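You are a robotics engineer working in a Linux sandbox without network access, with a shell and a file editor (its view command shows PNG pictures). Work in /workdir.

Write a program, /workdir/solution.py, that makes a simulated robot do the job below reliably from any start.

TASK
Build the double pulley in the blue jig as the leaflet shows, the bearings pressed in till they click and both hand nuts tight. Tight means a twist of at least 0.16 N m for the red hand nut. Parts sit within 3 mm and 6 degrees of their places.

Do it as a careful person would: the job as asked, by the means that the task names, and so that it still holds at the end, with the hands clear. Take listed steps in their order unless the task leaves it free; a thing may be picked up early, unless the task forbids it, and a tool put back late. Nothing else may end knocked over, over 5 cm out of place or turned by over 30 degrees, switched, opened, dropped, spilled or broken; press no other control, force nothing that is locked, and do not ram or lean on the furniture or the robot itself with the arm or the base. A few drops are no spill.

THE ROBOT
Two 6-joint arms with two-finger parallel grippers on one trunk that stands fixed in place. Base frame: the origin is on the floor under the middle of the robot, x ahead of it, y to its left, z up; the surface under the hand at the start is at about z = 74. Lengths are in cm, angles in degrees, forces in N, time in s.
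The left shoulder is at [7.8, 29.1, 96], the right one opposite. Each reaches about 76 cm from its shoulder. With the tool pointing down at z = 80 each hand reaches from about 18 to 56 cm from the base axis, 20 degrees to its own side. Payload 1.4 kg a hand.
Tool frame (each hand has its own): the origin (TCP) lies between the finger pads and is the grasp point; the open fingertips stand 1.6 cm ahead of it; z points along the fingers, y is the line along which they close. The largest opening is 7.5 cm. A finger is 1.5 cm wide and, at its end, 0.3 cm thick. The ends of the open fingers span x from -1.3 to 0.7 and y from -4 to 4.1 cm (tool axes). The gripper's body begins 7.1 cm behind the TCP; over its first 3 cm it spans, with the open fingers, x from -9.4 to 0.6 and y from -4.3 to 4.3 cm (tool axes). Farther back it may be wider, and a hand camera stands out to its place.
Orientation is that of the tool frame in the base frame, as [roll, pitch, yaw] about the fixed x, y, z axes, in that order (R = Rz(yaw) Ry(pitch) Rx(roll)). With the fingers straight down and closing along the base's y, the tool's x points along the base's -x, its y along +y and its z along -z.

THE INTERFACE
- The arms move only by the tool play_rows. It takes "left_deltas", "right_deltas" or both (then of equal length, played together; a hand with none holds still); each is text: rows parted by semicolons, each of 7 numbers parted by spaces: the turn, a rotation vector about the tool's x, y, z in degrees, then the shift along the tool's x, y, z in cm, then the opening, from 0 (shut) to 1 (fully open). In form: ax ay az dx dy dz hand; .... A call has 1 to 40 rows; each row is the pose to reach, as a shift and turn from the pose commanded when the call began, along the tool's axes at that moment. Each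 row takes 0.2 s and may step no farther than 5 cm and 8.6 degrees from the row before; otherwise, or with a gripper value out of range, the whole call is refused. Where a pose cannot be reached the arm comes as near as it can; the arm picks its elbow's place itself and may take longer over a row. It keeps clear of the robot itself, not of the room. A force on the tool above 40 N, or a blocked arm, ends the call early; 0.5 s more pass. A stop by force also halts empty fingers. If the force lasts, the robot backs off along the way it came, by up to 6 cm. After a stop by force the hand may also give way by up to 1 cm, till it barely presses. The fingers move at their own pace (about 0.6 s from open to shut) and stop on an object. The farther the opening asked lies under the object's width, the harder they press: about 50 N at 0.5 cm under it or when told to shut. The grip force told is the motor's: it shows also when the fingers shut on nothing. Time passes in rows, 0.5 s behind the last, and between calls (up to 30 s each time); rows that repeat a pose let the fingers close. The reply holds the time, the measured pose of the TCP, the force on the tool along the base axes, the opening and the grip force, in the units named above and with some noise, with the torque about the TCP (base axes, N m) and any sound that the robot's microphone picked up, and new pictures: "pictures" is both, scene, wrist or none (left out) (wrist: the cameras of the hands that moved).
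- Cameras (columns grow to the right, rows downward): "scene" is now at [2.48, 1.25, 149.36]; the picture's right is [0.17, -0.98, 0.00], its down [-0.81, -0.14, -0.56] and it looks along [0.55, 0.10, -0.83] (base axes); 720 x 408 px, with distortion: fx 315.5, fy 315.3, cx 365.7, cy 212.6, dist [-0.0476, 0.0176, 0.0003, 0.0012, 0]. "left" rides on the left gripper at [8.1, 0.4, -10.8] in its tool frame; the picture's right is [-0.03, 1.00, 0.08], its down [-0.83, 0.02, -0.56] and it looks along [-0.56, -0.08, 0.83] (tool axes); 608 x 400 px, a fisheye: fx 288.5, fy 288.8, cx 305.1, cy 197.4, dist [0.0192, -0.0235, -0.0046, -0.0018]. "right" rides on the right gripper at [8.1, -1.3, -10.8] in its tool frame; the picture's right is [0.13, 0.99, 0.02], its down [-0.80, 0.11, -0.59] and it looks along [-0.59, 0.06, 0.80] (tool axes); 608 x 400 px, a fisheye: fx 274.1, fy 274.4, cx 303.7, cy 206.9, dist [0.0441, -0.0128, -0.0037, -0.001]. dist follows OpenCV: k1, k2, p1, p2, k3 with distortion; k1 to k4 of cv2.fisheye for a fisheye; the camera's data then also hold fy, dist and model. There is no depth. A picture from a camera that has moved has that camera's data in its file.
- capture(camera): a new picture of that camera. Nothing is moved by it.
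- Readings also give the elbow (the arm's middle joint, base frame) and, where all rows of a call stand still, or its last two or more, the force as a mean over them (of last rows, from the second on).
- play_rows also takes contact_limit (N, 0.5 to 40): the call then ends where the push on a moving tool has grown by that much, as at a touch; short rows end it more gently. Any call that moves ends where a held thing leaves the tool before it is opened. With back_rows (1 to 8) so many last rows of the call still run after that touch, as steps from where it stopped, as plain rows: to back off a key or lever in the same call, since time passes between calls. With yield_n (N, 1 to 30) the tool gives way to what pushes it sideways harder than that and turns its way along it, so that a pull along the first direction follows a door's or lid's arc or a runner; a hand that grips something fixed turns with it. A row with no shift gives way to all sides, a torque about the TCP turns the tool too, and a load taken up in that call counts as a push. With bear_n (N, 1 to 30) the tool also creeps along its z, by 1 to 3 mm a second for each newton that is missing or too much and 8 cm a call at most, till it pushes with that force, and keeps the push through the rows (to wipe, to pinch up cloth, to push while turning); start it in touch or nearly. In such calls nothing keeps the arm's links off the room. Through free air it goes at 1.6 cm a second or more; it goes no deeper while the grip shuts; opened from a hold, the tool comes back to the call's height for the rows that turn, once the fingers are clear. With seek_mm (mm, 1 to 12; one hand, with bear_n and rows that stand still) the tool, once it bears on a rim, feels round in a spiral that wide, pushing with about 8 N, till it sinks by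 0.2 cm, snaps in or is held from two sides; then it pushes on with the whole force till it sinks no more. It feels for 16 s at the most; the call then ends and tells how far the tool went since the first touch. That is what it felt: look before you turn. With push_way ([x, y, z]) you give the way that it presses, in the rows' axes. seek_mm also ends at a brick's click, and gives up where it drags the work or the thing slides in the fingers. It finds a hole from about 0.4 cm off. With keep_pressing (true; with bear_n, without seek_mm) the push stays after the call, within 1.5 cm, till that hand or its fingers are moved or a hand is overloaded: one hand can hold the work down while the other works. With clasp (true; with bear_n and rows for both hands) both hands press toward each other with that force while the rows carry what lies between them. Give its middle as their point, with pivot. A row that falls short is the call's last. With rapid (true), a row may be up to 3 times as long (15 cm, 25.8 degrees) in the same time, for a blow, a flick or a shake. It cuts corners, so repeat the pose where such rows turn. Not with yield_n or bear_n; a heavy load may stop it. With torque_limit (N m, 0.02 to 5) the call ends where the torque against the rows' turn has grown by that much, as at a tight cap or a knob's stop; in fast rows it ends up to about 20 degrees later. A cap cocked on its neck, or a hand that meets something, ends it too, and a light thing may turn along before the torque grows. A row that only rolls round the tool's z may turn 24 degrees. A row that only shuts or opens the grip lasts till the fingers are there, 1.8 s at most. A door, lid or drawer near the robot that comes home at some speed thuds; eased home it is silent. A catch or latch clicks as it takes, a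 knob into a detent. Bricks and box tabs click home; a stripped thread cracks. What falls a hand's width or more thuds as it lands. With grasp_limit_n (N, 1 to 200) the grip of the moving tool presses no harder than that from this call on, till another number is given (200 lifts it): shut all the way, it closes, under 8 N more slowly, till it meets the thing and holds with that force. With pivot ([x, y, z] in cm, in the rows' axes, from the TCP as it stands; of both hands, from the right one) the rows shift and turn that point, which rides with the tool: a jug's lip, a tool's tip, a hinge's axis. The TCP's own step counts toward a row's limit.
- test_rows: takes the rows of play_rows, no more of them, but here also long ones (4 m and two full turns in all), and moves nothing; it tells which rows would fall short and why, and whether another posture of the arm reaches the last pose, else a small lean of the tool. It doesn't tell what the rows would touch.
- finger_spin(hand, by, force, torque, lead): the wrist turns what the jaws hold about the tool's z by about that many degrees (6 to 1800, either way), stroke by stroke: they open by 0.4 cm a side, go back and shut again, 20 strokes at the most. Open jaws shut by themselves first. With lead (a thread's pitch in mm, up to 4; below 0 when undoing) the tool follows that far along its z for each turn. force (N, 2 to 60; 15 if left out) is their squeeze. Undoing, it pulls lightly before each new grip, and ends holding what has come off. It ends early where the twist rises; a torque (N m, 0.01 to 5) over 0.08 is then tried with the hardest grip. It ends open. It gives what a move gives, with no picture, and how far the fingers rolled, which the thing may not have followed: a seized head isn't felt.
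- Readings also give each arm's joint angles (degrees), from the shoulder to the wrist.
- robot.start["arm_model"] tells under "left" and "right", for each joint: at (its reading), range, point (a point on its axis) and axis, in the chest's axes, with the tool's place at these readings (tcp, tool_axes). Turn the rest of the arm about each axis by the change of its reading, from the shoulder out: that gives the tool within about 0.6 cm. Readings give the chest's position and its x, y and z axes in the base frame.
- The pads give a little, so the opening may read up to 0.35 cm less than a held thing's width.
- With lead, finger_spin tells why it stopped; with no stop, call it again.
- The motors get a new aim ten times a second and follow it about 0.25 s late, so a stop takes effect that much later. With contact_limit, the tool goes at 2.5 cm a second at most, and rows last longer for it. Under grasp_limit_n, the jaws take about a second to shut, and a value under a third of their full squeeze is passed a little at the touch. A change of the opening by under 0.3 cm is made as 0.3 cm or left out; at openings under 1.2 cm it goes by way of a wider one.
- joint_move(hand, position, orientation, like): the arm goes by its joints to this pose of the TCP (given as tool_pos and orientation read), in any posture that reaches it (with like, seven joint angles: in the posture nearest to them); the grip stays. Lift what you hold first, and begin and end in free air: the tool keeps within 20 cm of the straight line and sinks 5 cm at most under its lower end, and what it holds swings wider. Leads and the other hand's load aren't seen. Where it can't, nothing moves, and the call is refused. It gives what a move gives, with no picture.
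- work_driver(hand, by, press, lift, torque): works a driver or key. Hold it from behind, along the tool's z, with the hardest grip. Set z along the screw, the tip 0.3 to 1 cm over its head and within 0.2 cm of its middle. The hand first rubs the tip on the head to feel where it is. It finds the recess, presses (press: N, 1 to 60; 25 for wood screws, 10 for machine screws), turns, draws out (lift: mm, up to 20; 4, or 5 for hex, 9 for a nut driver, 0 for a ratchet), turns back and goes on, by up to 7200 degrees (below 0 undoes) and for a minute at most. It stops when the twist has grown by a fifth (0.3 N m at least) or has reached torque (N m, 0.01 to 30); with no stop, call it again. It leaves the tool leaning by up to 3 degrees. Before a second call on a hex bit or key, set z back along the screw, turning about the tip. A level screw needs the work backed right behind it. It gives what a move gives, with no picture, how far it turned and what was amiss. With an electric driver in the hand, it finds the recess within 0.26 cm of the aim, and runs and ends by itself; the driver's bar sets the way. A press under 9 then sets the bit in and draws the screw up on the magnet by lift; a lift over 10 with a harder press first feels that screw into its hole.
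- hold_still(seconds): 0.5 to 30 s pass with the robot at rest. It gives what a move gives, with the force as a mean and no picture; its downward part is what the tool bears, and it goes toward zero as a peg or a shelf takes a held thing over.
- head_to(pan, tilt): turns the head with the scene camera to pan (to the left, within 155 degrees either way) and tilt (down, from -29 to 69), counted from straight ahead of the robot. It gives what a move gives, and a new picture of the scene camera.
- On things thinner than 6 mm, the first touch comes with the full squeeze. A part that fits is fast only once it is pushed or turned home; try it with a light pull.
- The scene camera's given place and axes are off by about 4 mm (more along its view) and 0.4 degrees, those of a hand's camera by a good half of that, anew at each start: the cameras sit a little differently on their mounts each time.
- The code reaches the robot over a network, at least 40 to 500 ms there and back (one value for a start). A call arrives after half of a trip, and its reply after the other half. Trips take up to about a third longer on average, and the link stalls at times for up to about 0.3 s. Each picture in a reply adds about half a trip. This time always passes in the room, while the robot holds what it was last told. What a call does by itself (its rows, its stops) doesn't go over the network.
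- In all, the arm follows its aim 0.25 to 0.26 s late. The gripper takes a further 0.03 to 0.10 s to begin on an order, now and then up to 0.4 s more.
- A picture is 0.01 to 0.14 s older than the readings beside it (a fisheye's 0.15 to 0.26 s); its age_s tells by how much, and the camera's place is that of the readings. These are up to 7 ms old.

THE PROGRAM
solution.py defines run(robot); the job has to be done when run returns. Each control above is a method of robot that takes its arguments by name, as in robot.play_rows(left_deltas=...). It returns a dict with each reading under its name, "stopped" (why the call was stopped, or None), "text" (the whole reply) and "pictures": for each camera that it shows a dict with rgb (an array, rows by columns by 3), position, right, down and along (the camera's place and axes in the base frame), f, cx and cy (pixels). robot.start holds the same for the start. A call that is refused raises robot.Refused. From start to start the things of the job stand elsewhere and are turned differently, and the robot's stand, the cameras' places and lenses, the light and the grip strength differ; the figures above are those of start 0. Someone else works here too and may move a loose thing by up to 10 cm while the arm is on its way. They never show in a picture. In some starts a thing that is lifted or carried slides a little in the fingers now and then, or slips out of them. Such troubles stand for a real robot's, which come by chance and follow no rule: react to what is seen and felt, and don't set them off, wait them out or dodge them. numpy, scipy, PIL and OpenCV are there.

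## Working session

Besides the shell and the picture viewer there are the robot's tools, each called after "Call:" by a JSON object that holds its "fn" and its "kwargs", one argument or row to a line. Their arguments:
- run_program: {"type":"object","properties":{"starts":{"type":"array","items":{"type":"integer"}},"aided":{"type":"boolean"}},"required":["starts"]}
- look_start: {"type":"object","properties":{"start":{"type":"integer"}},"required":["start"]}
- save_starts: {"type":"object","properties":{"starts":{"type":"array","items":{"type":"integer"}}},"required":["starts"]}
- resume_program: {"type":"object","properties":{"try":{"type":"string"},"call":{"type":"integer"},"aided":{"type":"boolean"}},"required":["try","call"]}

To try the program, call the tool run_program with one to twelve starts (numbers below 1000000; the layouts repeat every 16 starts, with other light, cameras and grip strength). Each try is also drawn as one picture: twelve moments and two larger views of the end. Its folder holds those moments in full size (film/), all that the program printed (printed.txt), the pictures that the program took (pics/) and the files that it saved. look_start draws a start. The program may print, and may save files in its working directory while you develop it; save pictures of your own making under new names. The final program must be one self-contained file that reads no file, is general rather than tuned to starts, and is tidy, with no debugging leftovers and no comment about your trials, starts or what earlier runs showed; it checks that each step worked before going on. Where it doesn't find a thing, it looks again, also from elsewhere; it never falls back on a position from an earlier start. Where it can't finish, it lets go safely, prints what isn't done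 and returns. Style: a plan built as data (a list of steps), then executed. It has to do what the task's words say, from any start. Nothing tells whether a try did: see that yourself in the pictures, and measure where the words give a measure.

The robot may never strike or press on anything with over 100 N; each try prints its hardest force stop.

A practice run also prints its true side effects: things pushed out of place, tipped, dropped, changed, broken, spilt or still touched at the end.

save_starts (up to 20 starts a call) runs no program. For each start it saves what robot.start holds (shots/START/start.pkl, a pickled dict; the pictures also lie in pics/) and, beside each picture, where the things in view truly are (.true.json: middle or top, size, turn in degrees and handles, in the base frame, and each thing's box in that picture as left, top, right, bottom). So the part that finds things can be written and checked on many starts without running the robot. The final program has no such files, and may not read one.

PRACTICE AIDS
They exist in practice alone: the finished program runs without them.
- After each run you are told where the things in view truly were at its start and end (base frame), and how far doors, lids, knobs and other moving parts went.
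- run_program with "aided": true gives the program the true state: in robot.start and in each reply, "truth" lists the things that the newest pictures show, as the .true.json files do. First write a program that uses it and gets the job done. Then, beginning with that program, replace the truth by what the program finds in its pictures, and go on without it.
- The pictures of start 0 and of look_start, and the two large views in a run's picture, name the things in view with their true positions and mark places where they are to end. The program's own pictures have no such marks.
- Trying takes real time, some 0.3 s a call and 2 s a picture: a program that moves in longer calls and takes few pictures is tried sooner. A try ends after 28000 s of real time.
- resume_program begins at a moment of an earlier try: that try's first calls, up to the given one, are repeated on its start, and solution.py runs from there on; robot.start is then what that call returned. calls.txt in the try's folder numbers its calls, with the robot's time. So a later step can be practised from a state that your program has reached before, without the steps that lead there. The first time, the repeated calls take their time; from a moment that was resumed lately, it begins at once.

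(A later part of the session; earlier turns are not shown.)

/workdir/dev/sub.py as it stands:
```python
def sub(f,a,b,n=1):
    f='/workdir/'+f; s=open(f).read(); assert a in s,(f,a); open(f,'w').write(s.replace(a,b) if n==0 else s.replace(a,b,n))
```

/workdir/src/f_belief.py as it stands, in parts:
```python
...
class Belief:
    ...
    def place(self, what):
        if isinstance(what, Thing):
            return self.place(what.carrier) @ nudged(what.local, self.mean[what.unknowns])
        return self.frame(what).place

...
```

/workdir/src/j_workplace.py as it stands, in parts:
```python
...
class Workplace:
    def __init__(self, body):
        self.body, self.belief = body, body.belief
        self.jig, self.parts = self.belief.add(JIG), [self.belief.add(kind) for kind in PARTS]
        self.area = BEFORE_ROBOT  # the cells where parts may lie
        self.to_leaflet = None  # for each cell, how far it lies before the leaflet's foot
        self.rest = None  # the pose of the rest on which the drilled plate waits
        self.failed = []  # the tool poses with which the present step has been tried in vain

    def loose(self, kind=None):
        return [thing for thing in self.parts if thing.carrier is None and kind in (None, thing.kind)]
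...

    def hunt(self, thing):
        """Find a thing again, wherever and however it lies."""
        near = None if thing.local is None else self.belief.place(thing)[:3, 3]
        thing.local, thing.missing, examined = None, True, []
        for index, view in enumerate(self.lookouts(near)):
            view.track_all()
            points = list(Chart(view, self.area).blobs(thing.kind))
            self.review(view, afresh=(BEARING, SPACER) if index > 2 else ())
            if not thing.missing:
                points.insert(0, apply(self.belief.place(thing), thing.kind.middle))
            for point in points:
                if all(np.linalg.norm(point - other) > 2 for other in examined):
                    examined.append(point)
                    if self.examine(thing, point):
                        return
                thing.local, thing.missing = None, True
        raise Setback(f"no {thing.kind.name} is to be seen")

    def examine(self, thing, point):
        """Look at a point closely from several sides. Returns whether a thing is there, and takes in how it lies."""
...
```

```bash
cd /workdir/dev && grep -E "found|bear6" ../runs/034_start24/trace.txt | awk '$1<505' | cut -c1-60 | head -40;  grep -E "bear6" ../runs/034_start24/trace.txt | awk '$1<505' | grep -o '^[0-9]* \|!bear6[^ ]*' | tr '\n' ' '; sed -n '/^121 /,/^143 /p' ../runs/034_start24/trace.txt | cut -c1-200
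```

```text
9   found bear11 [35.74 28.61 73.99]
9   found spac7 [35.46 37.84 74.01]
14   found spac12 [58.63 8.30 74.02]
45   found spac12 [42.11 -2.78 74.01]
60   take     l stud1 q0.80/1.9/347  base[31.79 -14.28 -0.06
70   take     l stud1 q0.73/1.7/416  base[31.62 -14.08 2.93]
111   take     l stud1 q0.70/3.2/341  base[-0.05 -0.08 1.82]
113   close_in l stud1 q0.70/2.0/369  base[-0.06 -0.09 1.86]
115   close_in l stud1 q0.68/1.5/310  base[-0.05 -0.10 1.90]
117   close_in l stud1 q0.69/0.5/324  base[-0.04 -0.09 1.91]
119   grasp    l stud1 q0.66/0.4/347  base[-0.06 -0.09 1.90]
121   take     l stud1 q0.63/4.2/357  base[0.02 -0.04 5.10] 
131   found stud1 [49.21 27.50 74.06]
131   found bear11 [45.58 16.01 74.06]
153   fit      l stud1 q0.52/0.8/378  base[0.34 -0.19 12.71]
155   enter    l stud1 q0.67/1.5/353  base[-0.09 -0.08 2.96]
157   enter    l stud1 q0.67/4.4/370  base[-0.19 -0.33 2.71]
159   enter    l stud1 q0.59/3.8/372  base[0.21 0.12 2.23] y
161   enter    l stud1 q0.63/2.1/369  base[-0.11 -0.12 1.97]
163   slide_do l stud1 q0.66/3.7/343  base[-0.08 -0.10 2.00]
166   confirm  l stud1 q0.69/1.0/328  base[-0.04 -0.08 1.92]
181   fit      l guar2 q0.83/2.4/140  base[0.34 -0.20 10.31]
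183   enter    l guar2 q0.88/1.2/141  base[-0.22 -0.05 2.57]
185   enter    l guar2 q0.82/3.9/163  base[-0.14 -0.04 2.22]
209   fit      l bush4 q0.72/1.2/135  base[4.98 -0.10 10.27]
211   enter    l bush4 q0.70/3.3/134  base[4.44 -0.16 6.94] 
240   grasp    l bush4 q0.69/1.0/111  base[4.58 -0.01 0.40] 
269   found hand8 [28.87 0.93 74.03]
306   fit      l bush4 q0.74/1.3/119  base[-4.57 -0.07 10.07
308   enter    l bush4 q0.74/1.5/111  base[-4.89 -0.08 6.90]
310   enter    l bush4 q0.74/1.2/127  base[-4.85 -0.25 6.65]
312   enter    l bush4 q0.71/4.6/122  base[-4.55 0.08 5.54] 
314   slide_do l bush4 q0.55/3.5/87  base[-4.66 -0.14 0.93] 
316   slide_do l bush4 q0.61/2.0/92  base[-4.66 -0.12 0.54] 
319   confirm  l bush4 q0.72/0.9/106  base[-4.65 0.02 0.46] 
362   fit      l whee10 q0.63/3.4/342  base[-4.45 -0.19 10.0
364   enter    l whee10 q0.60/2.3/336  base[-4.62 0.01 7.05]
366   enter    l whee10 q0.60/2.4/341  base[-4.70 0.06 5.37]
368   enter    l whee10 q0.63/1.8/321  base[-4.56 0.02 3.06]
383   found whee10 [37.76 -10.76 74.04]
60  !bear6:0.00/0 70  !bear6:0.01/1 111  !bear6:0.01/0 113  !bear6:0.00/0 115  !bear6:0.02/0 117  !bear6:0.02/0 119  !bear6:0.01/0 121  !bear6:0.00/0 153  !bear6:0.00/0 155  !bear6:0.01/0 157  !bear6:0.01/0 159  !bear6:0.01/0 161  !bear6:0.00/0 163  !bear6:0.01/0 166  !bear6:0.00/0 181  !bear6:0.00/0 183  !bear6:0.02/0 185  !bear6:0.02/0 209  !bear6:0.00/0 211  !bear6:0.00/0 240  !bear6:0.01/0 306  !bear6:0.00/0 308  !bear6:0.00/0 310  !bear6:0.00/0 312  !bear6:0.00/0 314  !bear6:0.02/0 316  !bear6:0.05/1 319  !bear6:0.00/0 362  !bear6:0.18/3 364  !bear6:0.03/1 366  !bear6:0.04/1 368  !bear6:0.06/1 455  455  467  483  486  486  497  500  502  504  121   take     l stud1 q0.63/4.2/357  base[0.02 -0.04 5.10] y0.2 t0.1 pinch[-2.03 3.64 3.09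] op0.81 F-1 TRUE d[-0.0 0.1 0.1] t0 !bear6:0.00/0
121   resting [49.00 27.51 74.07] t0 pitch 16 [  1  35 106  20   0  -1]
124   set_down l stud1 q0.77/3.2/348  base[23.25 4.61 12.18] y32.7 t0.4 pinch[-2.07 3.67 3.03] op0.81 F-1 TRUE d[0.0 0.2 0.1] t0
126   set_down l stud1 q0.78/1.1/347  base[23.83 4.72 1.11] y34.0 t0.5 pinch[-2.08 3.66 3.08] op0.81 F-2 TRUE d[0.1 0.1 0.0] t1
131   found stud1 [49.21 27.50 74.06]
131   found bear11 [45.58 16.01 74.06]
131   examine stud1 [49.20 27.50 77.28]
140   examined True 0.71/t0 0.71/t0 0.71/t0 0.71/t0 0.71/t0 0.53/t171 [49.12 27.56 0.00] t0 TRUE d[0.0 0.2 0.0] t0
140  take stud1 left cost 0.0 pitch 15 roll 0 at [46.55 31.17] q [  2  35 105  22   0  -2] to [52.06 0.98] [ -32   81   -2  113    0 -181]
142   take     l stud1 q0.78/1.4/340  base[23.73 4.45 -0.06] y-145.9 t0.0 pinch[-2.15 3.68 12.04] op4.00 F0 TRUE d[0.0 0.1 0.0] t0
144   close_in l stud1 q0.81/1.2/367  base[23.72 4.45 -0.06] y-145.9 t0.0 pinch[-2.19 3.78 7.54] op4.00 F0 TRUE d[0.0 0.1 0.0] t0
146   close_in l stud1 q0.86/2.1/319  base[23.72 4.48 -0.06] y-145.8 t0.0 pinch[-2.20 3.65 3.13] op4.00 F-2 TRUE d[0.0 0.1 0.0] t0
148   grasp    l stud1 q0.80/1.2/343  base[23.67 4.46 -0.05] y-145.9 t0.4 pinch[-2.22 3.72 3.09] op0.83 F0 TRUE d[0.0 0.2 0.0] t0
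150   take     l stud1 q0.78/1.6/362  base[23.82 4.21 3.05] y-146.0 t0.6 pinch[-2.29 3.55 3.10] op0.83 F-2 TRUE d[0.0 0.2 0.0] t0
153   fit      l stud1 q0.52/0.8/378  base[0.34 -0.19 12.71] y179.0 t0.7 pinch[-2.09 3.71 3.13] op0.83 F-2 TRUE d[-0.1 0.3 0.1] t1 !bear6:0.00/0
155   enter    l stud1 q0.67/1.5/353  base[-0.09 -0.08 2.96] y-178.3 t1.7 pinch[-2.10 3.63 3.13] op0.83 F-2 TRUE d[-0.1 0.2 0.1] t1 !bear6:0.01/0
157   enter    l stud1 q0.67/4.4/370  base[-0.19 -0.33 2.71] y-179.8 t0.6 pinch[-2.12 3.55 3.04] op0.83 F0 TRUE d[-0.1 0.1 0.1] t0 !bear6:0.01/0
157   rub
159   enter    l stud1 q0.59/3.8/372  base[0.21 0.12 2.23] y179.9 t0.2 pinch[-2.05 3.62 3.07] op0.83 F-2 TRUE d[-0.1 0.3 0.3] t0 !bear6:0.01/0
161   enter    l stud1 q0.63/2.1/369  base[-0.11 -0.12 1.97] y179.6 t0.4 pinch[-2.36 3.76 3.11] op0.83 F-3 TRUE d[-0.0 0.1 0.1] t0 !bear6:0.00/0
163   slide_do l stud1 q0.66/3.7/343  base[-0.08 -0.10 2.00] y179.9 t0.2 pinch[-2.28 3.71 3.19] op0.83 F-2 TRUE d[-0.0 0.0 0.1] t0 !bear6:0.01/0
166   confirm  l stud1 q0.69/1.0/328  base[-0.04 -0.08 1.92] y-179.8 t0.6 pinch[-2.47 3.72 10.38] op4.03 F1 TRUE d[-0.0 0.1 0.1] t0 !bear6:0.00/0
166 STEP stand the guard on its pins cpu 76 scale 0.924
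166  take guar2 left cost 0.4 pitch 20 roll 0 at [29.89 -14.53] q [-62  52  74  31   3   4] to [52.49 5.37] [-27  81  -1 115   8 155]
168   take     l guar2 q0.87/1.0/123  base[23.23 -22.66 -1.98] y113.4 t0.4 pinch[-0.18 0.14 11.84] op3.51 F-0 TRUE d[-0.2 0.1 0.1] t0
170   close_in l guar2 q0.90/1.0/169  base[23.24 -22.66 -1.98] y113.5 t0.4 pinch[-0.23 0.02 5.63] op3.51 F0 TRUE d[-0.2 0.1 0.1] t0
172   close_in l guar2 q0.85/0.4/189  base[23.24 -22.66 -1.98] y113.7 t0.4 pinch[-0.09 -0.17 3.16] op3.51 F-1 TRUE d[-0.2 0.1 0.1] t0
174   close_in l guar2 q0.86/0.3/186  base[23.24 -22.67 -1.98] y113.6 t0.4 pinch[-0.11 0.07 3.26] op3.51 F0 TRUE d[-0.2 0.1 0.1] t0
176   grasp    l guar2 q0.82/1.5/144  base[23.24 -22.60 -1.99] y113.4 t0.9 pinch[-0.12 0.05 3.32] op1.22 F0 TRUE d[-0.2 0.2 0.1] t1
178   take     l guar2 q0.85/2.2/139  base[23.25 -22.54 1.25] y113.7 t0.8 pinch[-0.12 0.07 3.33] op1.20 F0 TRUE d[-0.2 0.1 0.1] t1
181   fit      l guar2 q0.83/2.4/140  base[0.34 -0.20 10.31] y179.0 t0.4 pinch[-0.16 0.05 3.30] op1.20 F-0 TRUE d[-0.1 0.1 0.1] t0 !bear6:0.00/0
183   enter    l guar2 q0.88/1.2/141  base[-0.22 -0.05 2.57] y-179.7 t0.4 pinch[-0.16 0.03 3.30] op1.20 F-0 TRUE d[-0.1 0.1 0.0] t1 !bear6:0.02/0
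185   enter    l guar2 q0.82/3.9/163  base[-0.14 -0.04 2.22] y179.5 t0.2 pinch[-0.18 -0.03 3.33] op1.20 F4 TRUE d[-0.1 0.0 0.1] t1 !bear6:0.02/0
185   rub
187   enter    l guar2 q0.86/2.2/141  base[-0.05 -0.09 1.11] y-179.4 t0.6 pinch[-0.16 -0.00 3.33] op1.20 F-1 TRUE d[-0.0 0.1 0.1] t1
189   slide_do l guar2 q0.81/3.6/160  base[0.09 -0.02 0.36] y179.8 t0.1 pinch[-0.24 -0.04 3.30] op1.20 F2 TRUE d[0.0 0.0 0.0] t1
192   confirm  l guar2 q0.90/0.9/142  base[0.04 -0.09 0.43] y-179.8 t0.5 pinch[-0.05 0.14 9.96] op3.48 F0 TRUE d[-0.1 0.1 0.2] t0
192 STEP put the first bush on cpu 81 scale 0.924
192  take bush4 left cost 0.9 pitch 20 roll 0 at [36.81 -13.70] q [-55  61  61  36   2   3] to [52.08 1.38] [-30  82  -1 107  17 122]
194   take     l bush4 q0.66/1.3/111  base[22.04 -14.90 -1.96] y92.2 t0.3 pinch[-0.00 0.42 12.46] op3.48 F-0 TRUE d[-0.2 0.1 0.1] t0
196   close_in l bush4 q0.72/1.8/162  base[22.04 -14.89 -1.96] y91.8 t0.3 pinch[0.07 -0.10 4.01] op3.48 F-2 TRUE d[-0.2 0.1 0.1] t0
198   close_in l bush4 q0.68/1.4/176  base[22.03 -14.90 -1.95] y91.7 t0.3 pinch[0.08 -0.07 2.11] op3.48 F-1 TRUE d[-0.2 0.1 0.1] t0
200   close_in l bush4 q0.71/1.0/177  base[22.04 -14.89 -1.95] y91.8 t0.3 pinch[-0.14 0.12 1.77] op3.48 F-1 TRUE d[-0.2 0.1 0.1] t0
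202   close_in l bush4 q0.72/0.7/177  base[22.04 -14.90 -1.95] y91.7 t0.3 pinch[0.07 0.06 2.05] op3.48 F-0 TRUE d[-0.2 0.1 0.1] t0
204   grasp    l bush4 q0.69/1.9/142  base[22.00 -14.87 -1.94] y93.0 t1.1 pinch[-0.01 -0.03 1.90] op1.53 F-0 TRUE d[-0.1 0.1 0.1] t0
206   take     l bush4 q0.78/2.3/132  base[21.81 -15.02 0.78] y93.1 t1.3 pinch[-0.03 0.00 1.88] op1.53 F-2 TRUE d[-0.2 0.1 0.1] t1
209   fit      l bush4 q0.72/1.2/135  base[4.98 -0.10 10.27] y120.1 t0.3 pinch[-0.04 -0.01 1.89] op1.53 F-1 TRUE d[-0.1 0.1 0.1] t1 !bear6:0.00/0
211   enter    l bush4 q0.70/3.3/134  base[4.44 -0.16 6.94] y120.4 t0.4 pinch[-0.02 0.04 1.92] op1.53 F-0 TRUE d[-0.1 0.2 0.1] t0 !bear6:0.00/0
214 SETBACK test drop bush4 from [-4.22 0.01 6.74]
218   missing ['bush4']
218   examine bush4 [52.83 0.44 75.62]
229   examined True 0.59/t2 0.54/t176 0.36/t106 0.35/t155 0.34/t75 0.34/t98 [51.72 1.24 2.26] t2 TRUE d[-0.1 0.0 0.1] t0
229   right bush4 left cost 0 pitch 21 roll -0 rel 20 w 1.62
229  take bush4 left cost 0.3 pitch 21 roll -0 at [51.22 1.26] q [-34  58  61  40 -11 -35] to [51.22 1.26] [-34  58  61  40 -11 -35]
232   take     l bush4 q0.67/1.5/106  base[4.55 0.03 0.40] y-157.5 t0.7 pinch[-0.35 -0.09 9.66] op3.51 F0 TRUE d[-0.0 0.0 0.1] t0
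234   close_in l bush4 q0.68/1.6/147  base[4.56 -0.00 0.40] y-156.6 t0.4 pinch[-0.02 0.17 3.47] op3.51 F-0 TRUE d[-0.1 0.0 0.1] t0
236   close_in l bush4 q0.68/1.9/156  base[4.57 -0.02 0.40] y-156.9 t0.4 pinch[-0.00 0.16 1.69] op3.51 F0 TRUE d[-0.1 0.0 0.1] t0
238   close_in l bush4 q0.70/1.7/157  base[4.57 -0.02 0.40] y-158.1 t0.5 pinch[0.07 0.02 1.83] op3.51 F-1 TRUE d[-0.1 0.0 0.1] t0
240   grasp    l bush4 q0.69/1.0/111  base[4.58 -0.01 0.40] y-157.5 t0.7 pinch[0.07 0.04 1.74] op1.48 F1 TRUE d[-0.1 0.1 0.1] t0 !bear6:0.01/0
242   take     l bush4 q0.67/1.1/104  base[4.59 0.02 3.62] y-157.5 t0.8 pinch[0.07 0.04 1.74] op1.48 F-1 TRUE d[-0.0 0.1 0.0] t0
242   resting [40.00 -10.00 74.04] t0 pitch 21 [-51  57  69  32  -7 -23]
245   set_down l bush4 q0.75/1.3/131  base[16.87 -11.70 10.06] y172.7 t0.2 pinch[0.06 0.03 1.74] op1.48 F-0 TRUE d[-0.2 0.1 0.0] t0
247   set_down l bush4 q0.70/3.5/133  base[17.44 -12.16 -0.61] y172.5 t2.5 pinch[0.16 0.02 1.79] op1.48 F-2 TRUE d[-0.1 0.1 0.0] t0
254   missing ['bush4']
254   examine bush4 [39.48 -10.34 74.71]
265   examined True 0.70/t0 0.70/t0 0.70/t0 0.69/t0 0.69/t0 0.40/t167 [40.05 -9.92 0.00] t0 TRUE d[-0.2 0.2 0.0] t0
266  take bush9 left cost 1.2 pitch 25 roll 0 at [32.90 16.27] q [-27  16 144  -7   3   4] to [52.01 1.64] [-28  82   8  89  25  93]
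269   take     l bush9 q0.73/1.0/116  base[-10.23 -20.78 -1.86] y89.6 t0.4 pinch[-0.17 0.20 12.25] op3.51 F-0 TRUE d[-0.1 0.2 0.0] t0 !hand8:0.02/1
269   found hand8 [28.87 0.93 74.03]
271   close_in l bush9 q0.71/1.7/165  base[-10.25 -20.81 -1.86] y89.4 t0.4 pinch[-0.09 -0.06 3.64] op3.51 F-0 TRUE d[-0.1 0.2 -0.0] t0
273   close_in l bush9 q0.74/1.3/179  base[-10.26 -20.84 -1.87] y89.5 t0.4 pinch[-0.23 -0.01 1.72] op3.51 F-1 TRUE d[-0.1 0.2 -0.0] t0
275   close_in l bush9 q0.69/1.7/181  base[-10.23 -20.83 -1.87] y89.8 t0.4 pinch[0.04 0.06 1.96] op3.51 F2 TRUE d[-0.1 0.2 -0.0] t0
277   grasp    l bush9 q0.73/1.6/134  base[-10.29 -20.79 -1.87] y90.2 t0.9 pinch[-0.03 -0.01 1.94] op1.43 F-0 TRUE d[-0.1 0.2 -0.0] t0
279   take     l bush9 q0.72/2.0/134  base[-10.36 -20.67 1.37] y89.8 t1.2 pinch[-0.04 0.02 1.93] op1.43 F-0 TRUE d[-0.1 0.2 0.1] t0
282   fit      l bush9 q0.71/1.9/134  base[4.19 0.39 10.77] y51.8 t1.2 pinch[-0.10 0.01 1.91] op1.43 F-1 TRUE d[-0.1 0.2 0.1] t2
284   enter    l bush9 q0.75/4.8/140  base[4.71 -0.02 7.28] y49.8 t0.4 pinch[-0.01 -0.04 1.97] op1.43 F-0 TRUE d[-0.2 0.1 0.1] t1
286   enter    l bush9 q0.73/2.0/135  base[4.53 -0.02 5.12] y50.3 t0.5 pinch[-0.04 -0.06 1.94] op1.43 F-2 TRUE d[-0.1 0.1 -0.0] t1
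288   slide_do l bush9 q0.61/1.0/32  base[4.53 -0.10 0.48] y49.6 t3.5 pinch[0.08 0.09 2.00] op1.43 F-1 TRUE d[-0.1 0.1 -0.0] t1
291   confirm  l bush9 q0.58/1.1/106  base[4.63 -0.03 0.46] y50.0 t0.7 pinch[-0.05 0.11 10.16] op3.54 F1 TRUE d[-0.1 0.0 0.1] t0
291 STEP put the second bush on cpu 110 scale 0.925
291  take bush4 left cost 0.1 pitch 15 roll 0 at [39.81 -9.65] q [-50  62  57  43  -1  -7] to [52.52 9.82] [-24  66  45  76  12 128]
293   take     l bush4 q0.69/1.3/107  base[17.31 -11.94 -1.93] y108.8 t0.4 pinch[0.12 0.29 12.56] op3.54 F0 TRUE d[-0.1 0.2 -0.0] t0
295   close_in l bush4 q0.71/2.1/161  base[17.32 -11.97 -1.93] y108.7 t0.4 pinch[0.07 0.04 3.82] op3.54 F-0 TRUE d[-0.2 0.2 -0.0] t0
297   close_in l bush4 q0.66/1.0/176  base[17.33 -11.98 -1.93] y108.1 t0.4 pinch[-0.01 0.01 2.05] op3.54 F-0 TRUE d[-0.2 0.2 0.0] t0
299   close_in l bush4 q0.68/1.7/176  base[17.34 -11.99 -1.93] y107.7 t0.4 pinch[-0.09 0.10 1.78] op3.54 F0 TRUE d[-0.2 0.2 0.0] t0
301   grasp    l bush4 q0.67/0.5/121  base[17.31 -11.95 -1.93] y107.7 t0.4 pinch[-0.09 0.00 1.77] op1.51 F0 TRUE d[-0.1 0.1 0.0] t0
303   take     l bush4 q0.71/1.5/124  base[17.27 -11.97 0.79] y107.6 t0.6 pinch[-0.08 0.00 1.79] op1.51 F-0 TRUE d[-0.2 0.1 0.0] t0
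306   fit      l bush4 q0.74/1.3/119  base[-4.57 -0.07 10.07] y130.1 t0.8 pinch[-0.08 0.01 1.77] op1.51 F-0 TRUE d[-0.1 0.2 0.1] t1 !bear6:0.00/0
308   enter    l bush4 q0.74/1.5/111  base[-4.89 -0.08 6.90] y132.8 t2.9 pinch[-0.18 0.01 1.62] op1.51 F-1 TRUE d[-0.0 0.1 0.2] t1 !bear6:0.00/0
310   enter    l bush4 q0.74/1.2/127  base[-4.85 -0.25 6.65] y130.3 t2.1 pinch[-0.11 0.07 1.74] op1.51 F-1 TRUE d[-0.1 0.1 0.1] t2 !bear6:0.00/0
312   enter    l bush4 q0.71/4.6/122  base[-4.55 0.08 5.54] y132.6 t0.4 pinch[-0.30 -0.01 1.84] op1.51 F-1 TRUE d[0.1 -0.0 0.0] t4 !bear6:0.00/0
314   slide_do l bush4 q0.55/3.5/87  base[-4.66 -0.14 0.93] y130.2 t2.2 pinch[-0.08 0.00 1.76] op1.51 F0 TRUE d[-0.1 0.1 0.1] t4 !bear6:0.02/0
314   rub
316   slide_do l bush4 q0.61/2.0/92  base[-4.66 -0.12 0.54] y130.7 t1.6 pinch[-0.06 -0.00 1.74] op1.48 F3 TRUE d[-0.1 0.1 0.1] t4 !bear6:0.05/1
319   confirm  l bush4 q0.72/0.9/106  base[-4.65 0.02 0.46] y130.7 t0.7 pinch[-0.22 0.04 10.00] op3.48 F-1 TRUE d[-0.0 0.1 0.1] t0 !bear6:0.00/0
319 STEP put the first wheel on cpu 115 scale 0.925
319  take whee5 left cost 1.1 pitch 25 roll 0 at [46.42 42.78] q [ 18  35 113   4  -2  -7] to [51.59 1.67] [-30  58  62  40  18  43]
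321   take     l whee5 q0.76/3.1/232  base[-40.17 -8.05 -1.94] y100.6 t0.4 pinch[-0.09 -0.19 12.05] op7.49 F-0 TRUE d[0.1 0.3 0.0] t0
323   close_in l whee5 q0.82/1.5/318  base[-40.18 -8.07 -1.94] y100.8 t0.4 pinch[0.02 -0.06 3.54] op7.49 F-1 TRUE d[0.1 0.3 0.0] t0
325   close_in l whee5 q0.80/1.4/359  base[-40.16 -8.12 -1.94] y100.9 t0.4 pinch[-0.02 -0.02 1.18] op7.49 F-1 TRUE d[0.0 0.3 0.0] t0
327   grasp    l whee5 q0.78/0.7/324  base[-40.14 -8.12 -1.93] y101.1 t0.1 pinch[-0.04 -0.00 1.17] op6.32 F-0 TRUE d[0.0 0.2 0.1] t0
329   take     l whee5 q0.76/0.9/324  base[-40.27 -7.94 1.32] y100.3 t0.2 pinch[-0.04 -0.01 1.17] op6.32 F-1 TRUE d[0.1 0.2 0.1] t0
332   fit      l whee5 q0.76/1.9/327  base[4.22 0.18 10.27] y9.7 t0.6 pinch[-0.01 0.02 1.53] op6.32 F0 TRUE d[-0.1 0.0 0.1] t1
< truncated lines 144-281 >
... op3.98 F-3 TRUE d[-0.3 0.3 -0.0] t0
637   fit      r dril3 q0.83/2.2/170  base[0.31 0.16 10.16] y179.9 t1.1 pinch[0.07 -0.00 0.77] op3.98 F-2 TRUE d[-0.1 -0.0 0.1] t1
639   enter    r dril3 q0.82/2.0/171  base[-0.08 -0.32 6.48] y-179.7 t0.6 pinch[0.02 -0.00 0.74] op3.98 F-3 TRUE d[-0.1 0.1 0.0] t0
641   enter    r dril3 q0.80/4.4/167  base[-0.27 -0.10 7.19] y-179.6 t0.4 pinch[0.08 0.04 0.78] op3.98 F-3 TRUE d[-0.2 0.2 0.1] t1
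643   enter    r dril3 q0.79/2.2/172  base[-0.08 -0.01 7.29] y179.6 t0.1 pinch[0.07 0.02 0.76] op3.98 F-1 TRUE d[-0.1 0.1 0.1] t0
645   enter    r dril3 q0.78/2.7/154  base[0.06 0.08 5.62] y179.4 t0.2 pinch[0.03 -0.01 0.77] op3.98 F-1 TRUE d[-0.1 0.1 0.1] t0
647   slide_do r dril3 q0.79/1.1/156  base[-0.05 0.06 4.73] y-179.8 t0.4 pinch[0.02 -0.01 0.76] op3.98 F-0 TRUE d[-0.1 0.1 0.1] t0
650   confirm  r dril3 q0.83/1.1/130  base[-0.03 0.05 4.66] y-179.6 t1.3 pinch[0.01 -0.34 6.14] op5.67 F-0 TRUE d[-0.1 0.1 0.0] t1
650 STEP put the first hand nut on cpu 199 scale 0.926
650  take hand13 left cost 1.2 pitch 25 roll 0 at [36.72 3.81] q [-40  32 117   5   7  13] to [52.13 1.37] [-29  78 -15 133  17 136]
654   take     l hand13 q0.78/1.2/134  base[3.06 -15.97 -1.91] y107.8 t0.4 pinch[-0.29 0.22 12.44] op6.01 F-1 TRUE d[0.0 0.1 0.1] t0 !whee5:0.39/1
656   close_in l hand13 q0.73/0.7/204  base[3.05 -15.96 -1.91] y107.9 t0.4 pinch[-0.10 -0.12 3.76] op6.01 F-1 TRUE d[0.0 0.1 0.1] t0 !whee5:0.32/2
658   close_in l hand13 q0.68/1.4/223  base[3.07 -15.99 -1.91] y108.2 t0.4 pinch[-0.19 0.02 1.78] op6.01 F0 TRUE d[-0.0 0.1 0.1] t0 !whee10:0.37/3
660   close_in l hand13 q0.70/1.3/222  base[3.06 -15.99 -1.91] y108.1 t0.4 pinch[-0.14 -0.03 1.83] op6.01 F-0 TRUE d[-0.0 0.1 0.1] t0
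662   grasp    l hand13 q0.65/0.7/198  base[3.07 -16.03 -1.92] y107.7 t0.4 pinch[-0.13 -0.03 1.85] op3.61 F-0 TRUE d[-0.1 0.1 0.1] t0 !whee5:0.36/3 !stud1:0.39/1
664   take     l hand13 q0.65/2.0/196  base[3.01 -16.01 1.27] y107.4 t0.6 pinch[-0.16 -0.00 1.85] op3.61 F0 TRUE d[0.1 0.1 0.0] t0 !whee5:0.34/2 !jig0:0.38/3
667   fit      l hand13 q0.63/0.9/196  base[4.90 -0.20 10.51] y143.5 t1.2 pinch[-0.21 0.01 1.84] op3.61 F-1 TRUE d[0.0 0.2 0.1] t1
669   enter    l hand13 q0.63/4.4/206  base[4.39 -0.03 6.65] y144.5 t0.3 pinch[-0.23 -0.05 1.80] op3.61 F-1 TRUE d[-0.0 0.1 0.1] t1
671   enter    l hand13 q0.62/1.3/191  base[4.63 0.01 6.25] y143.6 t4.2 pinch[-0.33 0.08 1.97] op3.61 F0 TRUE d[0.1 0.1 0.1] t4
671   rub
673   enter    l hand13 q0.63/1.7/189  base[4.61 -0.06 6.16] y143.6 t0.7 pinch[-0.17 0.07 1.95] op3.61 F2 TRUE d[-0.0 0.2 0.1] t0
675   slide_do l hand13 q0.64/1.8/190  base[4.63 -0.07 6.16] y143.4 t0.6 pinch[-0.21 0.06 1.94] op3.61 F-0 TRUE d[0.0 0.1 0.1] t0
679   confirm  l hand13 q0.75/0.8/188  base[4.61 0.06 6.11] y114.9 t0.6 pinch[-0.29 0.09 4.72] op6.03 F-1 TRUE d[-0.0 0.1 0.1] t0
679 STEP put the second hand nut on cpu 205 scale 0.926
679  take hand8 left cost 0.3 pitch 20 roll 0 at [28.72 1.36] q [-52  29 121  10   9  22] to [52.43 9.22] [ -25   76    5  113  -11 -151]
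681   take     l hand8 q0.79/1.4/133  base[6.43 -24.67 -1.86] y160.9 t0.4 pinch[-0.26 0.26 12.10] op6.03 F-0 TRUE d[-0.2 0.0 0.1] t0 !whee10:0.37/2
683   close_in l hand8 q0.74/1.3/197  base[6.45 -24.65 -1.86] y161.0 t0.4 pinch[-0.16 -0.09 3.72] op6.03 F-1 TRUE d[-0.2 -0.0 0.1] t0
685   close_in l hand8 q0.71/0.7/213  base[6.48 -24.63 -1.86] y161.0 t0.4 pinch[-0.02 -0.13 1.86] op6.03 F-1 TRUE d[-0.2 -0.0 0.1] t0
687   grasp    l hand8 q0.69/0.7/190  base[6.49 -24.67 -1.86] y160.5 t0.6 pinch[-0.04 0.00 1.81] op3.61 F0 TRUE d[-0.2 -0.0 0.1] t0
689   take     l hand8 q0.66/2.3/184  base[6.73 -24.41 1.01] y160.6 t6.9 pinch[-0.38 -0.03 2.21] op3.61 F-1 TRUE d[-0.1 -0.1 0.0] t8
692   fit      l hand8 q0.69/1.1/182  base[-4.21 0.15 10.59] y-144.8 t1.3 pinch[-0.18 -0.02 2.24] op3.61 F-0 TRUE d[-0.0 0.0 0.0] t2
694   enter    l hand8 q0.68/1.1/182  base[-4.89 0.01 6.92] y-144.0 t0.3 pinch[-0.16 -0.03 2.24] op3.61 F-0 TRUE d[0.0 0.0 0.0] t0
696   enter    l hand8 q0.69/0.9/181  base[-4.66 0.00 7.25] y-143.9 t0.1 pinch[-0.15 -0.01 2.25] op3.61 F-2 TRUE d[0.0 0.0 0.0] t0
698   enter    l hand8 q0.70/1.2/183  base[-4.73 -0.15 6.39] y-144.3 t0.3 pinch[-0.14 0.00 2.27] op3.61 F-1 TRUE d[0.1 -0.0 0.0] t0
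698   rub
700   enter    l hand8 q0.66/2.4/183  base[-4.67 0.06 6.13] y-144.9 t0.4 pinch[-0.12 0.03 2.30] op3.61 F2 TRUE d[0.0 -0.0 0.1] t0 !dril3:0.67/7
702   slide_do l hand8 q0.67/1.0/184  base[-4.63 0.08 6.10] y-144.3 t0.3 pinch[-0.12 0.02 2.31] op3.61 F0 TRUE d[0.1 -0.1 0.1] t0 !dril3:0.67/8
706   confirm  l hand8 q0.75/1.2/182  base[-4.68 -0.05 6.14] y-172.6 t1.0 pinch[-0.07 0.01 4.72] op6.03 F0 TRUE d[-0.1 -0.0 0.1] t0
706 STEP tighten the first hand nut cpu 211 scale 0.926
706   sweep 144 (258.56656332460625, 'left', 30, 36)
706   sweep 72 (0.45865253049648025, 'left', 25, 0)
706   sweep 72 (0.45865253049648025, 'left', 25, 0)
708   tighten  l hand13 q0.73/1.4/196  base[4.60 0.03 6.14] y115.1 t0.3 pinch[-0.37 0.55 4.43] op6.03 F1 TRUE d[0.0 -0.0 0.1] t0
712   stroke STOP M0.13
715   tighten  l hand13 q0.64/1.0/221  base[4.60 0.03 6.14] y95.7 t0.2 pinch[0.22 0.09 2.16] op6.03 F0 TRUE d[0.0 0.1 0.1] t0 !guar2:0.39/4
740   stroke  M0.06
743   tighten  l hand13 q0.66/1.1/223  base[4.60 0.04 6.11] y62.0 t0.3 pinch[-0.07 0.04 1.73] op6.03 F-1 TRUE d[0.0 -0.1 0.1] t0
746   stroke  M0.1
749   tighten  l hand13 q0.64/1.1/224  base[4.61 0.04 6.10] y22.6 t0.3 pinch[0.25 0.21 2.05] op6.03 F-2 TRUE d[-0.2 -0.0 0.1] t0
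752   stroke  M0.07
755   tighten  l hand13 q0.63/1.5/223  base[4.61 0.05 6.08] y-48.1 t0.3 pinch[0.32 0.28 2.07] op6.03 F-0 TRUE d[-0.2 0.1 0.1] t0
758   stroke  M0.1
761   tighten  l hand13 q0.64/1.4/223  base[4.61 0.06 6.06] y-119.7 t0.3 pinch[0.24 0.11 2.04] op6.01 F-0 TRUE d[-0.1 0.3 0.1] t0
764   stroke  M0.04
767   tighten  l hand13 q0.61/1.4/225  base[4.61 0.07 6.02] y168.8 t0.3 pinch[0.26 0.19 2.09] op6.03 F-0 TRUE d[-0.0 0.2 0.1] t0
770   stroke  M0.1
773   tighten  l hand13 q0.64/1.1/223  base[4.61 0.08 5.98] y93.3 t0.3 pinch[0.16 0.12 2.05] op6.03 F-1 TRUE d[0.0 -0.0 0.1] t0
776   stroke  M0.08
779   tighten  l hand13 q0.65/1.0/225  base[4.61 0.09 5.94] y22.6 t0.2 pinch[0.16 0.14 1.95] op6.01 F1 TRUE d[-0.1 -0.0 0.1] t0
782   stroke  M0.07
785   tighten  l hand13 q0.62/1.1/223  base[4.61 0.10 5.91] y-48.9 t0.3 pinch[0.10 0.33 1.88] op6.03 F-0 TRUE d[-0.2 0.1 0.1] t0
788   stroke  M0.1
791   tighten  l hand13 q0.63/0.9/222  base[4.61 0.11 5.88] y-120.6 t0.3 pinch[0.23 0.31 2.09] op6.03 F0 TRUE d[-0.2 0.2 0.1] t0
794   stroke  M0.07
797   tighten  l hand13 q0.64/1.1/225  base[4.61 0.11 5.84] y168.3 t0.4 pinch[0.24 0.20 2.05] op6.03 F0 TRUE d[0.0 0.2 0.0] t0
800   stroke  M0.06
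803   tighten  l hand13 q0.63/0.7/223  base[4.60 0.12 5.80] y96.3 t0.4 pinch[0.16 0.19 2.01] op6.03 F0 TRUE d[0.0 0.0 0.1] t0 !guar2:0.39/3
806   stroke  M0.11
809   tighten  l hand13 q0.63/0.6/225  base[4.60 0.12 5.77] y24.7 t0.4 pinch[0.15 0.05 2.12] op6.03 F0 TRUE d[-0.1 0.0 0.1] t0
812   stroke  M0.06
815   tighten  l hand13 q0.64/1.3/223  base[4.62 0.11 5.72] y-50.9 t0.4 pinch[0.13 0.22 1.97] op6.03 F-0 TRUE d[-0.1 0.1 0.0] t0
818   stroke  M0.08
821   tighten  l hand13 q0.63/0.7/224  base[4.61 0.12 5.71] y-121.7 t0.4 pinch[0.27 0.13 2.08] op6.03 F-0 TRUE d[-0.2 0.2 0.0] t0
824   stroke  M0.05
827   tighten  l hand13 q0.63/0.5/225  base[4.61 0.12 5.68] y166.5 t0.3 pinch[0.21 0.20 2.16] op6.03 F-1 TRUE d[0.0 0.2 0.1] t0
830   stroke  M0.03
833   tighten  l hand13 q0.62/1.2/221  base[4.60 0.13 5.64] y95.5 t0.3 pinch[0.15 0.24 2.16] op6.03 F0 TRUE d[0.1 -0.0 0.0] t0 !guar2:0.39/3
836   stroke  M0.06
839   tighten  l hand13 q0.61/0.6/224  base[4.60 0.13 5.61] y24.1 t0.3 pinch[0.16 0.17 2.12] op6.03 F-1 TRUE d[-0.1 -0.0 0.0] t0
842   stroke  M0.09
845   tighten  l hand13 q0.60/1.8/226  base[4.59 0.14 5.59] y-47.2 t0.3 pinch[0.08 0.14 1.68] op6.03 F0 TRUE d[-0.2 0.1 0.1] t0 !guar2:0.38/3
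848   stroke  M0.07
851   tighten  l hand13 q0.64/0.8/223  base[4.60 0.14 5.54] y-122.5 t0.2 pinch[0.27 0.19 2.10] op6.03 F0 TRUE d[-0.1 0.3 0.1] t0
854   stroke  M0.1
857   tighten  l hand13 q0.65/0.7/224  base[4.60 0.13 5.50] y165.7 t0.2 pinch[0.19 0.17 2.05] op6.03 F0 TRUE d[0.1 0.2 0.0] t0
860   stroke  M0.06
863   tighten  l hand13 q0.62/0.6/223  base[4.60 0.14 5.48] y94.3 t0.2 pinch[0.24 0.16 2.17] op6.03 F-0 TRUE d[0.1 -0.0 -0.0] t0
866   stroke  M0.08
869   tighten  l hand13 q0.65/0.7/224  base[4.60 0.13 5.44] y22.3 t0.1 pinch[0.24 0.17 2.01] op6.03 F1 TRUE d[-0.1 -0.0 0.1] t0
872   stroke  M0.05
875   tighten  l hand13 q0.63/0.3/223  base[4.60 0.13 5.40] y-49.1 t0.2 pinch[0.20 0.21 2.03] op6.03 F0 TRUE d[-0.2 0.1 0.0] t0
878   stroke  M0.12
881   tighten  l hand13 q0.65/0.6/221  base[4.60 0.13 5.39] y-121.3 t0.2 pinch[0.27 0.18 2.14] op6.03 F-1 TRUE d[-0.1 0.3 0.0] t0
884   stroke  M0.02
887   tighten  l hand13 q0.64/0.8/224  base[4.59 0.13 5.37] y166.9 t0.2 pinch[0.14 0.21 2.01] op6.03 F-1 TRUE d[0.1 0.2 0.1] t0
890   stroke  M0.07
893   tighten  l hand13 q0.63/0.3/224  base[4.59 0.13 5.34] y95.7 t0.2 pinch[0.18 0.21 2.14] op6.03 F-0 TRUE d[0.1 -0.0 0.1] t0
896   stroke  M0.07
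899   tighten  l hand13 q0.61/0.5/224  base[4.59 0.13 5.30] y23.9 t0.2 pinch[0.33 0.12 2.20] op6.03 F0 TRUE d[-0.1 -0.0 0.0] t0
902   stroke  M0.09
905   tighten  l hand13 q0.63/0.4/223  base[4.59 0.13 5.27] y-47.6 t0.2 pinch[0.17 0.28 2.11] op6.03 F-1 TRUE d[-0.2 0.1 -0.0] t0
908   stroke  M0.03
911   tighten  l hand13 q0.63/0.7/221  base[4.59 0.13 5.23] y-122.7 t0.2 pinch[0.16 0.23 2.13] op6.03 F-0 TRUE d[-0.1 0.3 0.1] t0
914   stroke  M0.06
917   tighten  l hand13 q0.64/0.6/223  base[4.59 0.13 5.20] y165.8 t0.3 pinch[0.25 0.27 1.94] op6.03 F-1 TRUE d[0.1 0.2 0.0] t0
920   stroke  M0.05
923   tighten  l hand13 q0.64/1.0/223  base[4.59 0.13 5.17] y94.2 t0.4 pinch[0.16 0.32 1.86] op6.03 F-0 TRUE d[0.1 -0.0 0.0] t0
926   stroke  M0.07
929   tighten  l hand13 q0.64/1.2/224  base[4.58 0.13 5.16] y22.6 t0.4 pinch[0.18 0.16 2.14] op6.03 F1 TRUE d[-0.1 -0.0 0.0] t0
932   stroke  M0.1
935   tighten  l hand13 q0.64/1.0/223  base[4.57 0.13 5.13] y-48.8 t0.4 pinch[0.31 0.24 2.05] op6.03 F0 TRUE d[-0.2 0.1 0.1] t0
938   stroke  M0.12
941   tighten  l hand13 q0.66/0.7/221  base[4.57 0.13 5.11] y-119.6 t0.4 pinch[0.22 0.25 2.06] op6.03 F0 TRUE d[-0.2 0.3 0.1] t0
944   stroke  M0.12
947   tighten  l hand13 q0.64/1.0/223  base[4.58 0.14 5.10] y170.1 t0.4 pinch[0.24 0.13 2.09] op6.03 F-1 TRUE d[0.0 0.2 0.0] t0
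950    >> play_rows stopped in row 14 (left hand): the torque grew by the amount asked; the commanded pose is now the measured one ['stopped in row 14 (left hand): the torque grew by the amount asked;
950   stroke STOP M-0.06
953   tighten  l hand13 q0.62/1.2/224  base[4.58 0.12 5.09] y119.6 t0.5 pinch[-0.48 -0.11 1.35] op6.03 F-0 TRUE d[0.0 0.0 0.0] t0 !dril3:0.75/7
966   stroke TIGHT M0.47
970   tighten  l hand13 q0.72/2.2/182  base[4.58 0.09 5.07] y106.0 t0.4 pinch[-0.62 -0.27 5.83] op6.03 F-0 TRUE d[0.0 0.0 0.0] t0
970 STEP tighten the second hand nut cpu 234 scale 0.926
970   sweep 144 (0.9703642306869138, 'left', 20, 48)
970   sweep 72 (0.18749052082807224, 'left', 15, 12)
970   sweep 144 (0.9703642306869138, 'left', 20, 48)
972   tighten  l hand8 q0.67/2.9/186  base[-4.67 0.04 6.10] y-172.5 t1.7 pinch[-0.30 -0.25 4.58] op6.03 F0 TRUE d[-0.0 0.0 0.1] t0
976   stroke  M0.08
979   tighten  l hand8 q0.63/3.5/216  base[-4.68 0.03 6.03] y72.4 t1.5 pinch[0.07 -0.13 2.11] op6.03 F-0 TRUE d[-0.2 0.2 0.0] t0
982   stroke  M0.03
985   tighten  l hand8 q0.63/2.7/210  base[-4.69 0.02 5.97] y-71.4 t1.4 pinch[0.00 -0.18 2.16] op6.03 F-0 TRUE d[0.1 0.2 0.1] t0
988   stroke  M0.08
991   tighten  l hand8 q0.61/2.4/216  base[-4.70 0.02 5.93] y144.8 t1.2 pinch[-0.04 -0.03 1.93] op6.03 F0 TRUE d[-0.1 0.1 0.0] t0
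994   stroke  M0.07
997   tighten  l hand8 q0.60/1.9/210  base[-4.71 0.02 5.86] y1.1 t1.0 pinch[0.03 -0.04 2.09] op6.03 F1 TRUE d[0.0 0.3 0.1] t0
1000   stroke  M0.07
1003   tighten  l hand8 q0.62/1.7/211  base[-4.71 0.01 5.80] y-142.4 t0.9 pinch[0.00 -0.07 2.07] op6.03 F0 TRUE d[0.0 0.1 -0.0] t0
1006   stroke  M0.04
1009   tighten  l hand8 q0.63/1.5/212  base[-4.71 0.01 5.71] y69.6 t0.8 pinch[-0.02 -0.17 2.23] op6.03 F-0 TRUE d[-0.1 0.2 0.0] t0 !guar2:0.39/2
1012   stroke  M0.09
1015   tighten  l hand8 q0.63/1.4/217  base[-4.71 0.01 5.65] y-74.7 t0.7 pinch[-0.03 -0.02 2.01] op6.03 F0 TRUE d[0.2 0.2 0.1] t0 !guar2:0.38/2
1018   stroke  M0.08
1021   tighten  l hand8 q0.62/0.9/219  base[-4.71 0.01 5.59] y141.8 t0.6 pinch[0.09 -0.06 1.92] op6.03 F-1 TRUE d[-0.0 0.1 0.0] t0 !guar2:0.36/1
1024   stroke  M0.08
1027   tighten  l hand8 q0.66/1.4/217  base[-4.71 0.00 5.52] y-2.4 t0.5 pinch[0.15 -0.04 2.14] op6.03 F-1 TRUE d[0.0 0.3 0.0] t0 !guar2:0.36/2
1030   stroke  M0.09
1033   tighten  l hand8 q0.65/1.3/216  base[-4.70 0.01 5.47] y-146.0 t0.4 pinch[0.07 -0.15 2.17] op6.03 F-0 TRUE d[0.0 0.1 -0.0] t0 !guar2:0.39/2
1036   stroke  M0.07
1039   tighten  l hand8 q0.63/0.7/217  base[-4.70 0.00 5.42] y70.3 t0.4 pinch[0.11 -0.08 2.07] op6.03 F-0 TRUE d[-0.2 0.2 0.0] t0
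1042   stroke  M0.07
1045   tighten  l hand8 q0.65/0.8/216  base[-4.71 -0.00 5.35] y-73.8 t0.4 pinch[0.13 -0.06 2.24] op6.03 F-1 TRUE d[0.1 0.2 -0.0] t0
1048   stroke  M0.12
1051   tighten  l hand8 q0.63/0.7/218  base[-4.71 -0.00 5.30] y142.3 t0.4 pinch[0.08 -0.05 1.98] op6.03 F1 TRUE d[-0.1 0.1 0.0] t0
1054   stroke  M0.06
1057   tighten  l hand8 q0.65/0.6/211  base[-4.71 -0.01 5.24] y-1.6 t0.4 pinch[-0.08 -0.15 2.06] op6.03 F-0 TRUE d[0.0 0.3 -0.0] t0
1060   stroke  M0.04
1063   tighten  l hand8 q0.64/0.7/211  base[-4.71 -0.01 5.17] y-145.2 t0.4 pinch[-0.03 -0.13 2.15] op6.03 F-0 TRUE d[0.0 0.1 0.0] t0
1066   stroke  M0.07
1069   tighten  l hand8 q0.65/0.9/218  base[-4.70 0.00 5.12] y70.2 t0.3 pinch[0.07 -0.08 2.11] op6.03 F-0 TRUE d[-0.2 0.3 0.1] t0
1072   stroke  M0.06
1075   tighten  l hand8 q0.64/0.4/216  base[-4.70 -0.00 5.05] y-73.6 t0.4 pinch[0.05 -0.04 2.09] op6.03 F-0 TRUE d[0.1 0.3 0.0] t0
1078    >> play_rows stopped in row 25 (left hand): the torque grew by the amount asked; the commanded pose is now the measured one ['stopped in row 25 (left hand): the torque grew by the amount asked
1078   stroke STOP M-0.09
1081   tighten  l hand8 q0.62/1.6/215  base[-4.69 0.00 5.02] y-170.7 t0.5 pinch[0.03 0.28 1.93] op6.03 F0 TRUE d[-0.0 0.0 -0.0] t0
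1096   stroke TIGHT M0.63
1100   tighten  l hand8 q0.73/1.5/180  base[-4.66 -0.00 5.03] y173.3 t0.5 pinch[-0.38 0.43 5.51] op6.03 F0 TRUE d[-0.1 0.0 0.1] t0
1100 STEP make sure that the first hand nut is still tight cpu 246 scale 0.926
1100   sweep 144 (245.57181527515604, 'left', 30, 36)
1100   sweep 72 (0.41969880167051876, 'left', 25, 0)
1100   sweep 72 (0.41969880167051876, 'left', 25, 0)
1102   tighten  l hand13 q0.73/1.4/182  base[4.59 0.12 5.07] y106.3 t0.4 pinch[-0.22 0.44 6.02] op6.03 F-0 TRUE d[0.0 0.1 0.0] t0
1106   stroke TIGHT M0.47
1109   tighten  l hand13 q0.75/1.4/187  base[4.59 0.12 5.08] y105.6 t0.3 pinch[0.12 -0.07 5.39] op6.03 F-2 TRUE d[0.0 0.0 0.0] t0
1109 STEP take the hands away cpu 247 scale 0.926
```

```bash
cd /workdir && cp -r src dev/src_034 && cd dev && cat > /tmp/e1.py <<'EOF'
from sub import sub
W='src/j_workplace.py'; L='src/l_skills.py'; I='src/i_search.py'
sub(W,'''        self.failed = []  # the tool poses with which the present step has been tried in vain
''','''        self.failed = []  # the tool poses with which the present step has been tried in vain
        self.handled = None  # the thing that was last in a hand, until it is seen where it lies
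''')
sub(W,'''    def hunt(self, thing):
''','''    def account(self, bound_for=None):
        """Find out what became of the thing last handled. It may have fallen to the pose that it was bound for."""
        thing = self.handled
        if thing and not (bound_for is not None and thing.local is not None
                          and np.linalg.norm((self.belief.place(thing) - bound_for)[:2, 3]) < 3 and self.examine(thing, bound_for)):
            self.hunt(thing)
        self.handled = None

    def hunt(self, thing):
''')
EOF
cat sub.py; cat load.py; sed -n 1,77p ../src/a_geometry.py | grep -E "^def |^import|^from|^[A-Z]"
```

```text
def sub(f,a,b,n=1):
    f='/workdir/'+f; s=open(f).read(); assert a in s,(f,a); open(f,'w').write(s.replace(a,b) if n==0 else s.replace(a,b,n))
import os; os.environ["OMP_NUM_THREADS"]=os.environ["OPENBLAS_NUM_THREADS"]="1"
import glob,sys,pickle,json
sys.path.insert(0,'/workdir/dev')
def load(pat='[a-z]'):
    g={'__name__':'__main__'}
    for f in sorted(glob.glob(f'/workdir/src/{pat}_*.py')): exec(compile(open(f).read(),f,'exec'),g)
    g['np'].set_printoptions(precision=2,suppress=True,linewidth=190)
    return {k:v for k,v in g.items() if k!="__name__"}
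import itertools
import re
from contextlib import contextmanager
from dataclasses import dataclass, replace
import cv2
import numpy as np
from scipy.spatial.transform import Rotation
X, Y, Z = np.eye(3)
def rotation(vector_rad):
def turn(axis, angle):
def rotation_vector(matrix):
def pose(position=(0, 0, 0), axes=np.eye(3)):
def inverse(matrix):
def apply(matrix, points):
def nudged(matrix, step):
def shifted(matrix, shift):
def difference(to, start):
def unit(vectors):
def heading(vector):
def wrapped(angle, period=360.0):
def tilt(matrix):
```

```bash
cd /workdir && diff -rq src dev/src_034; ls /tmp/e1.py; grep -n "handled" src/*.py | head
```

```text
/tmp/e1.py
```

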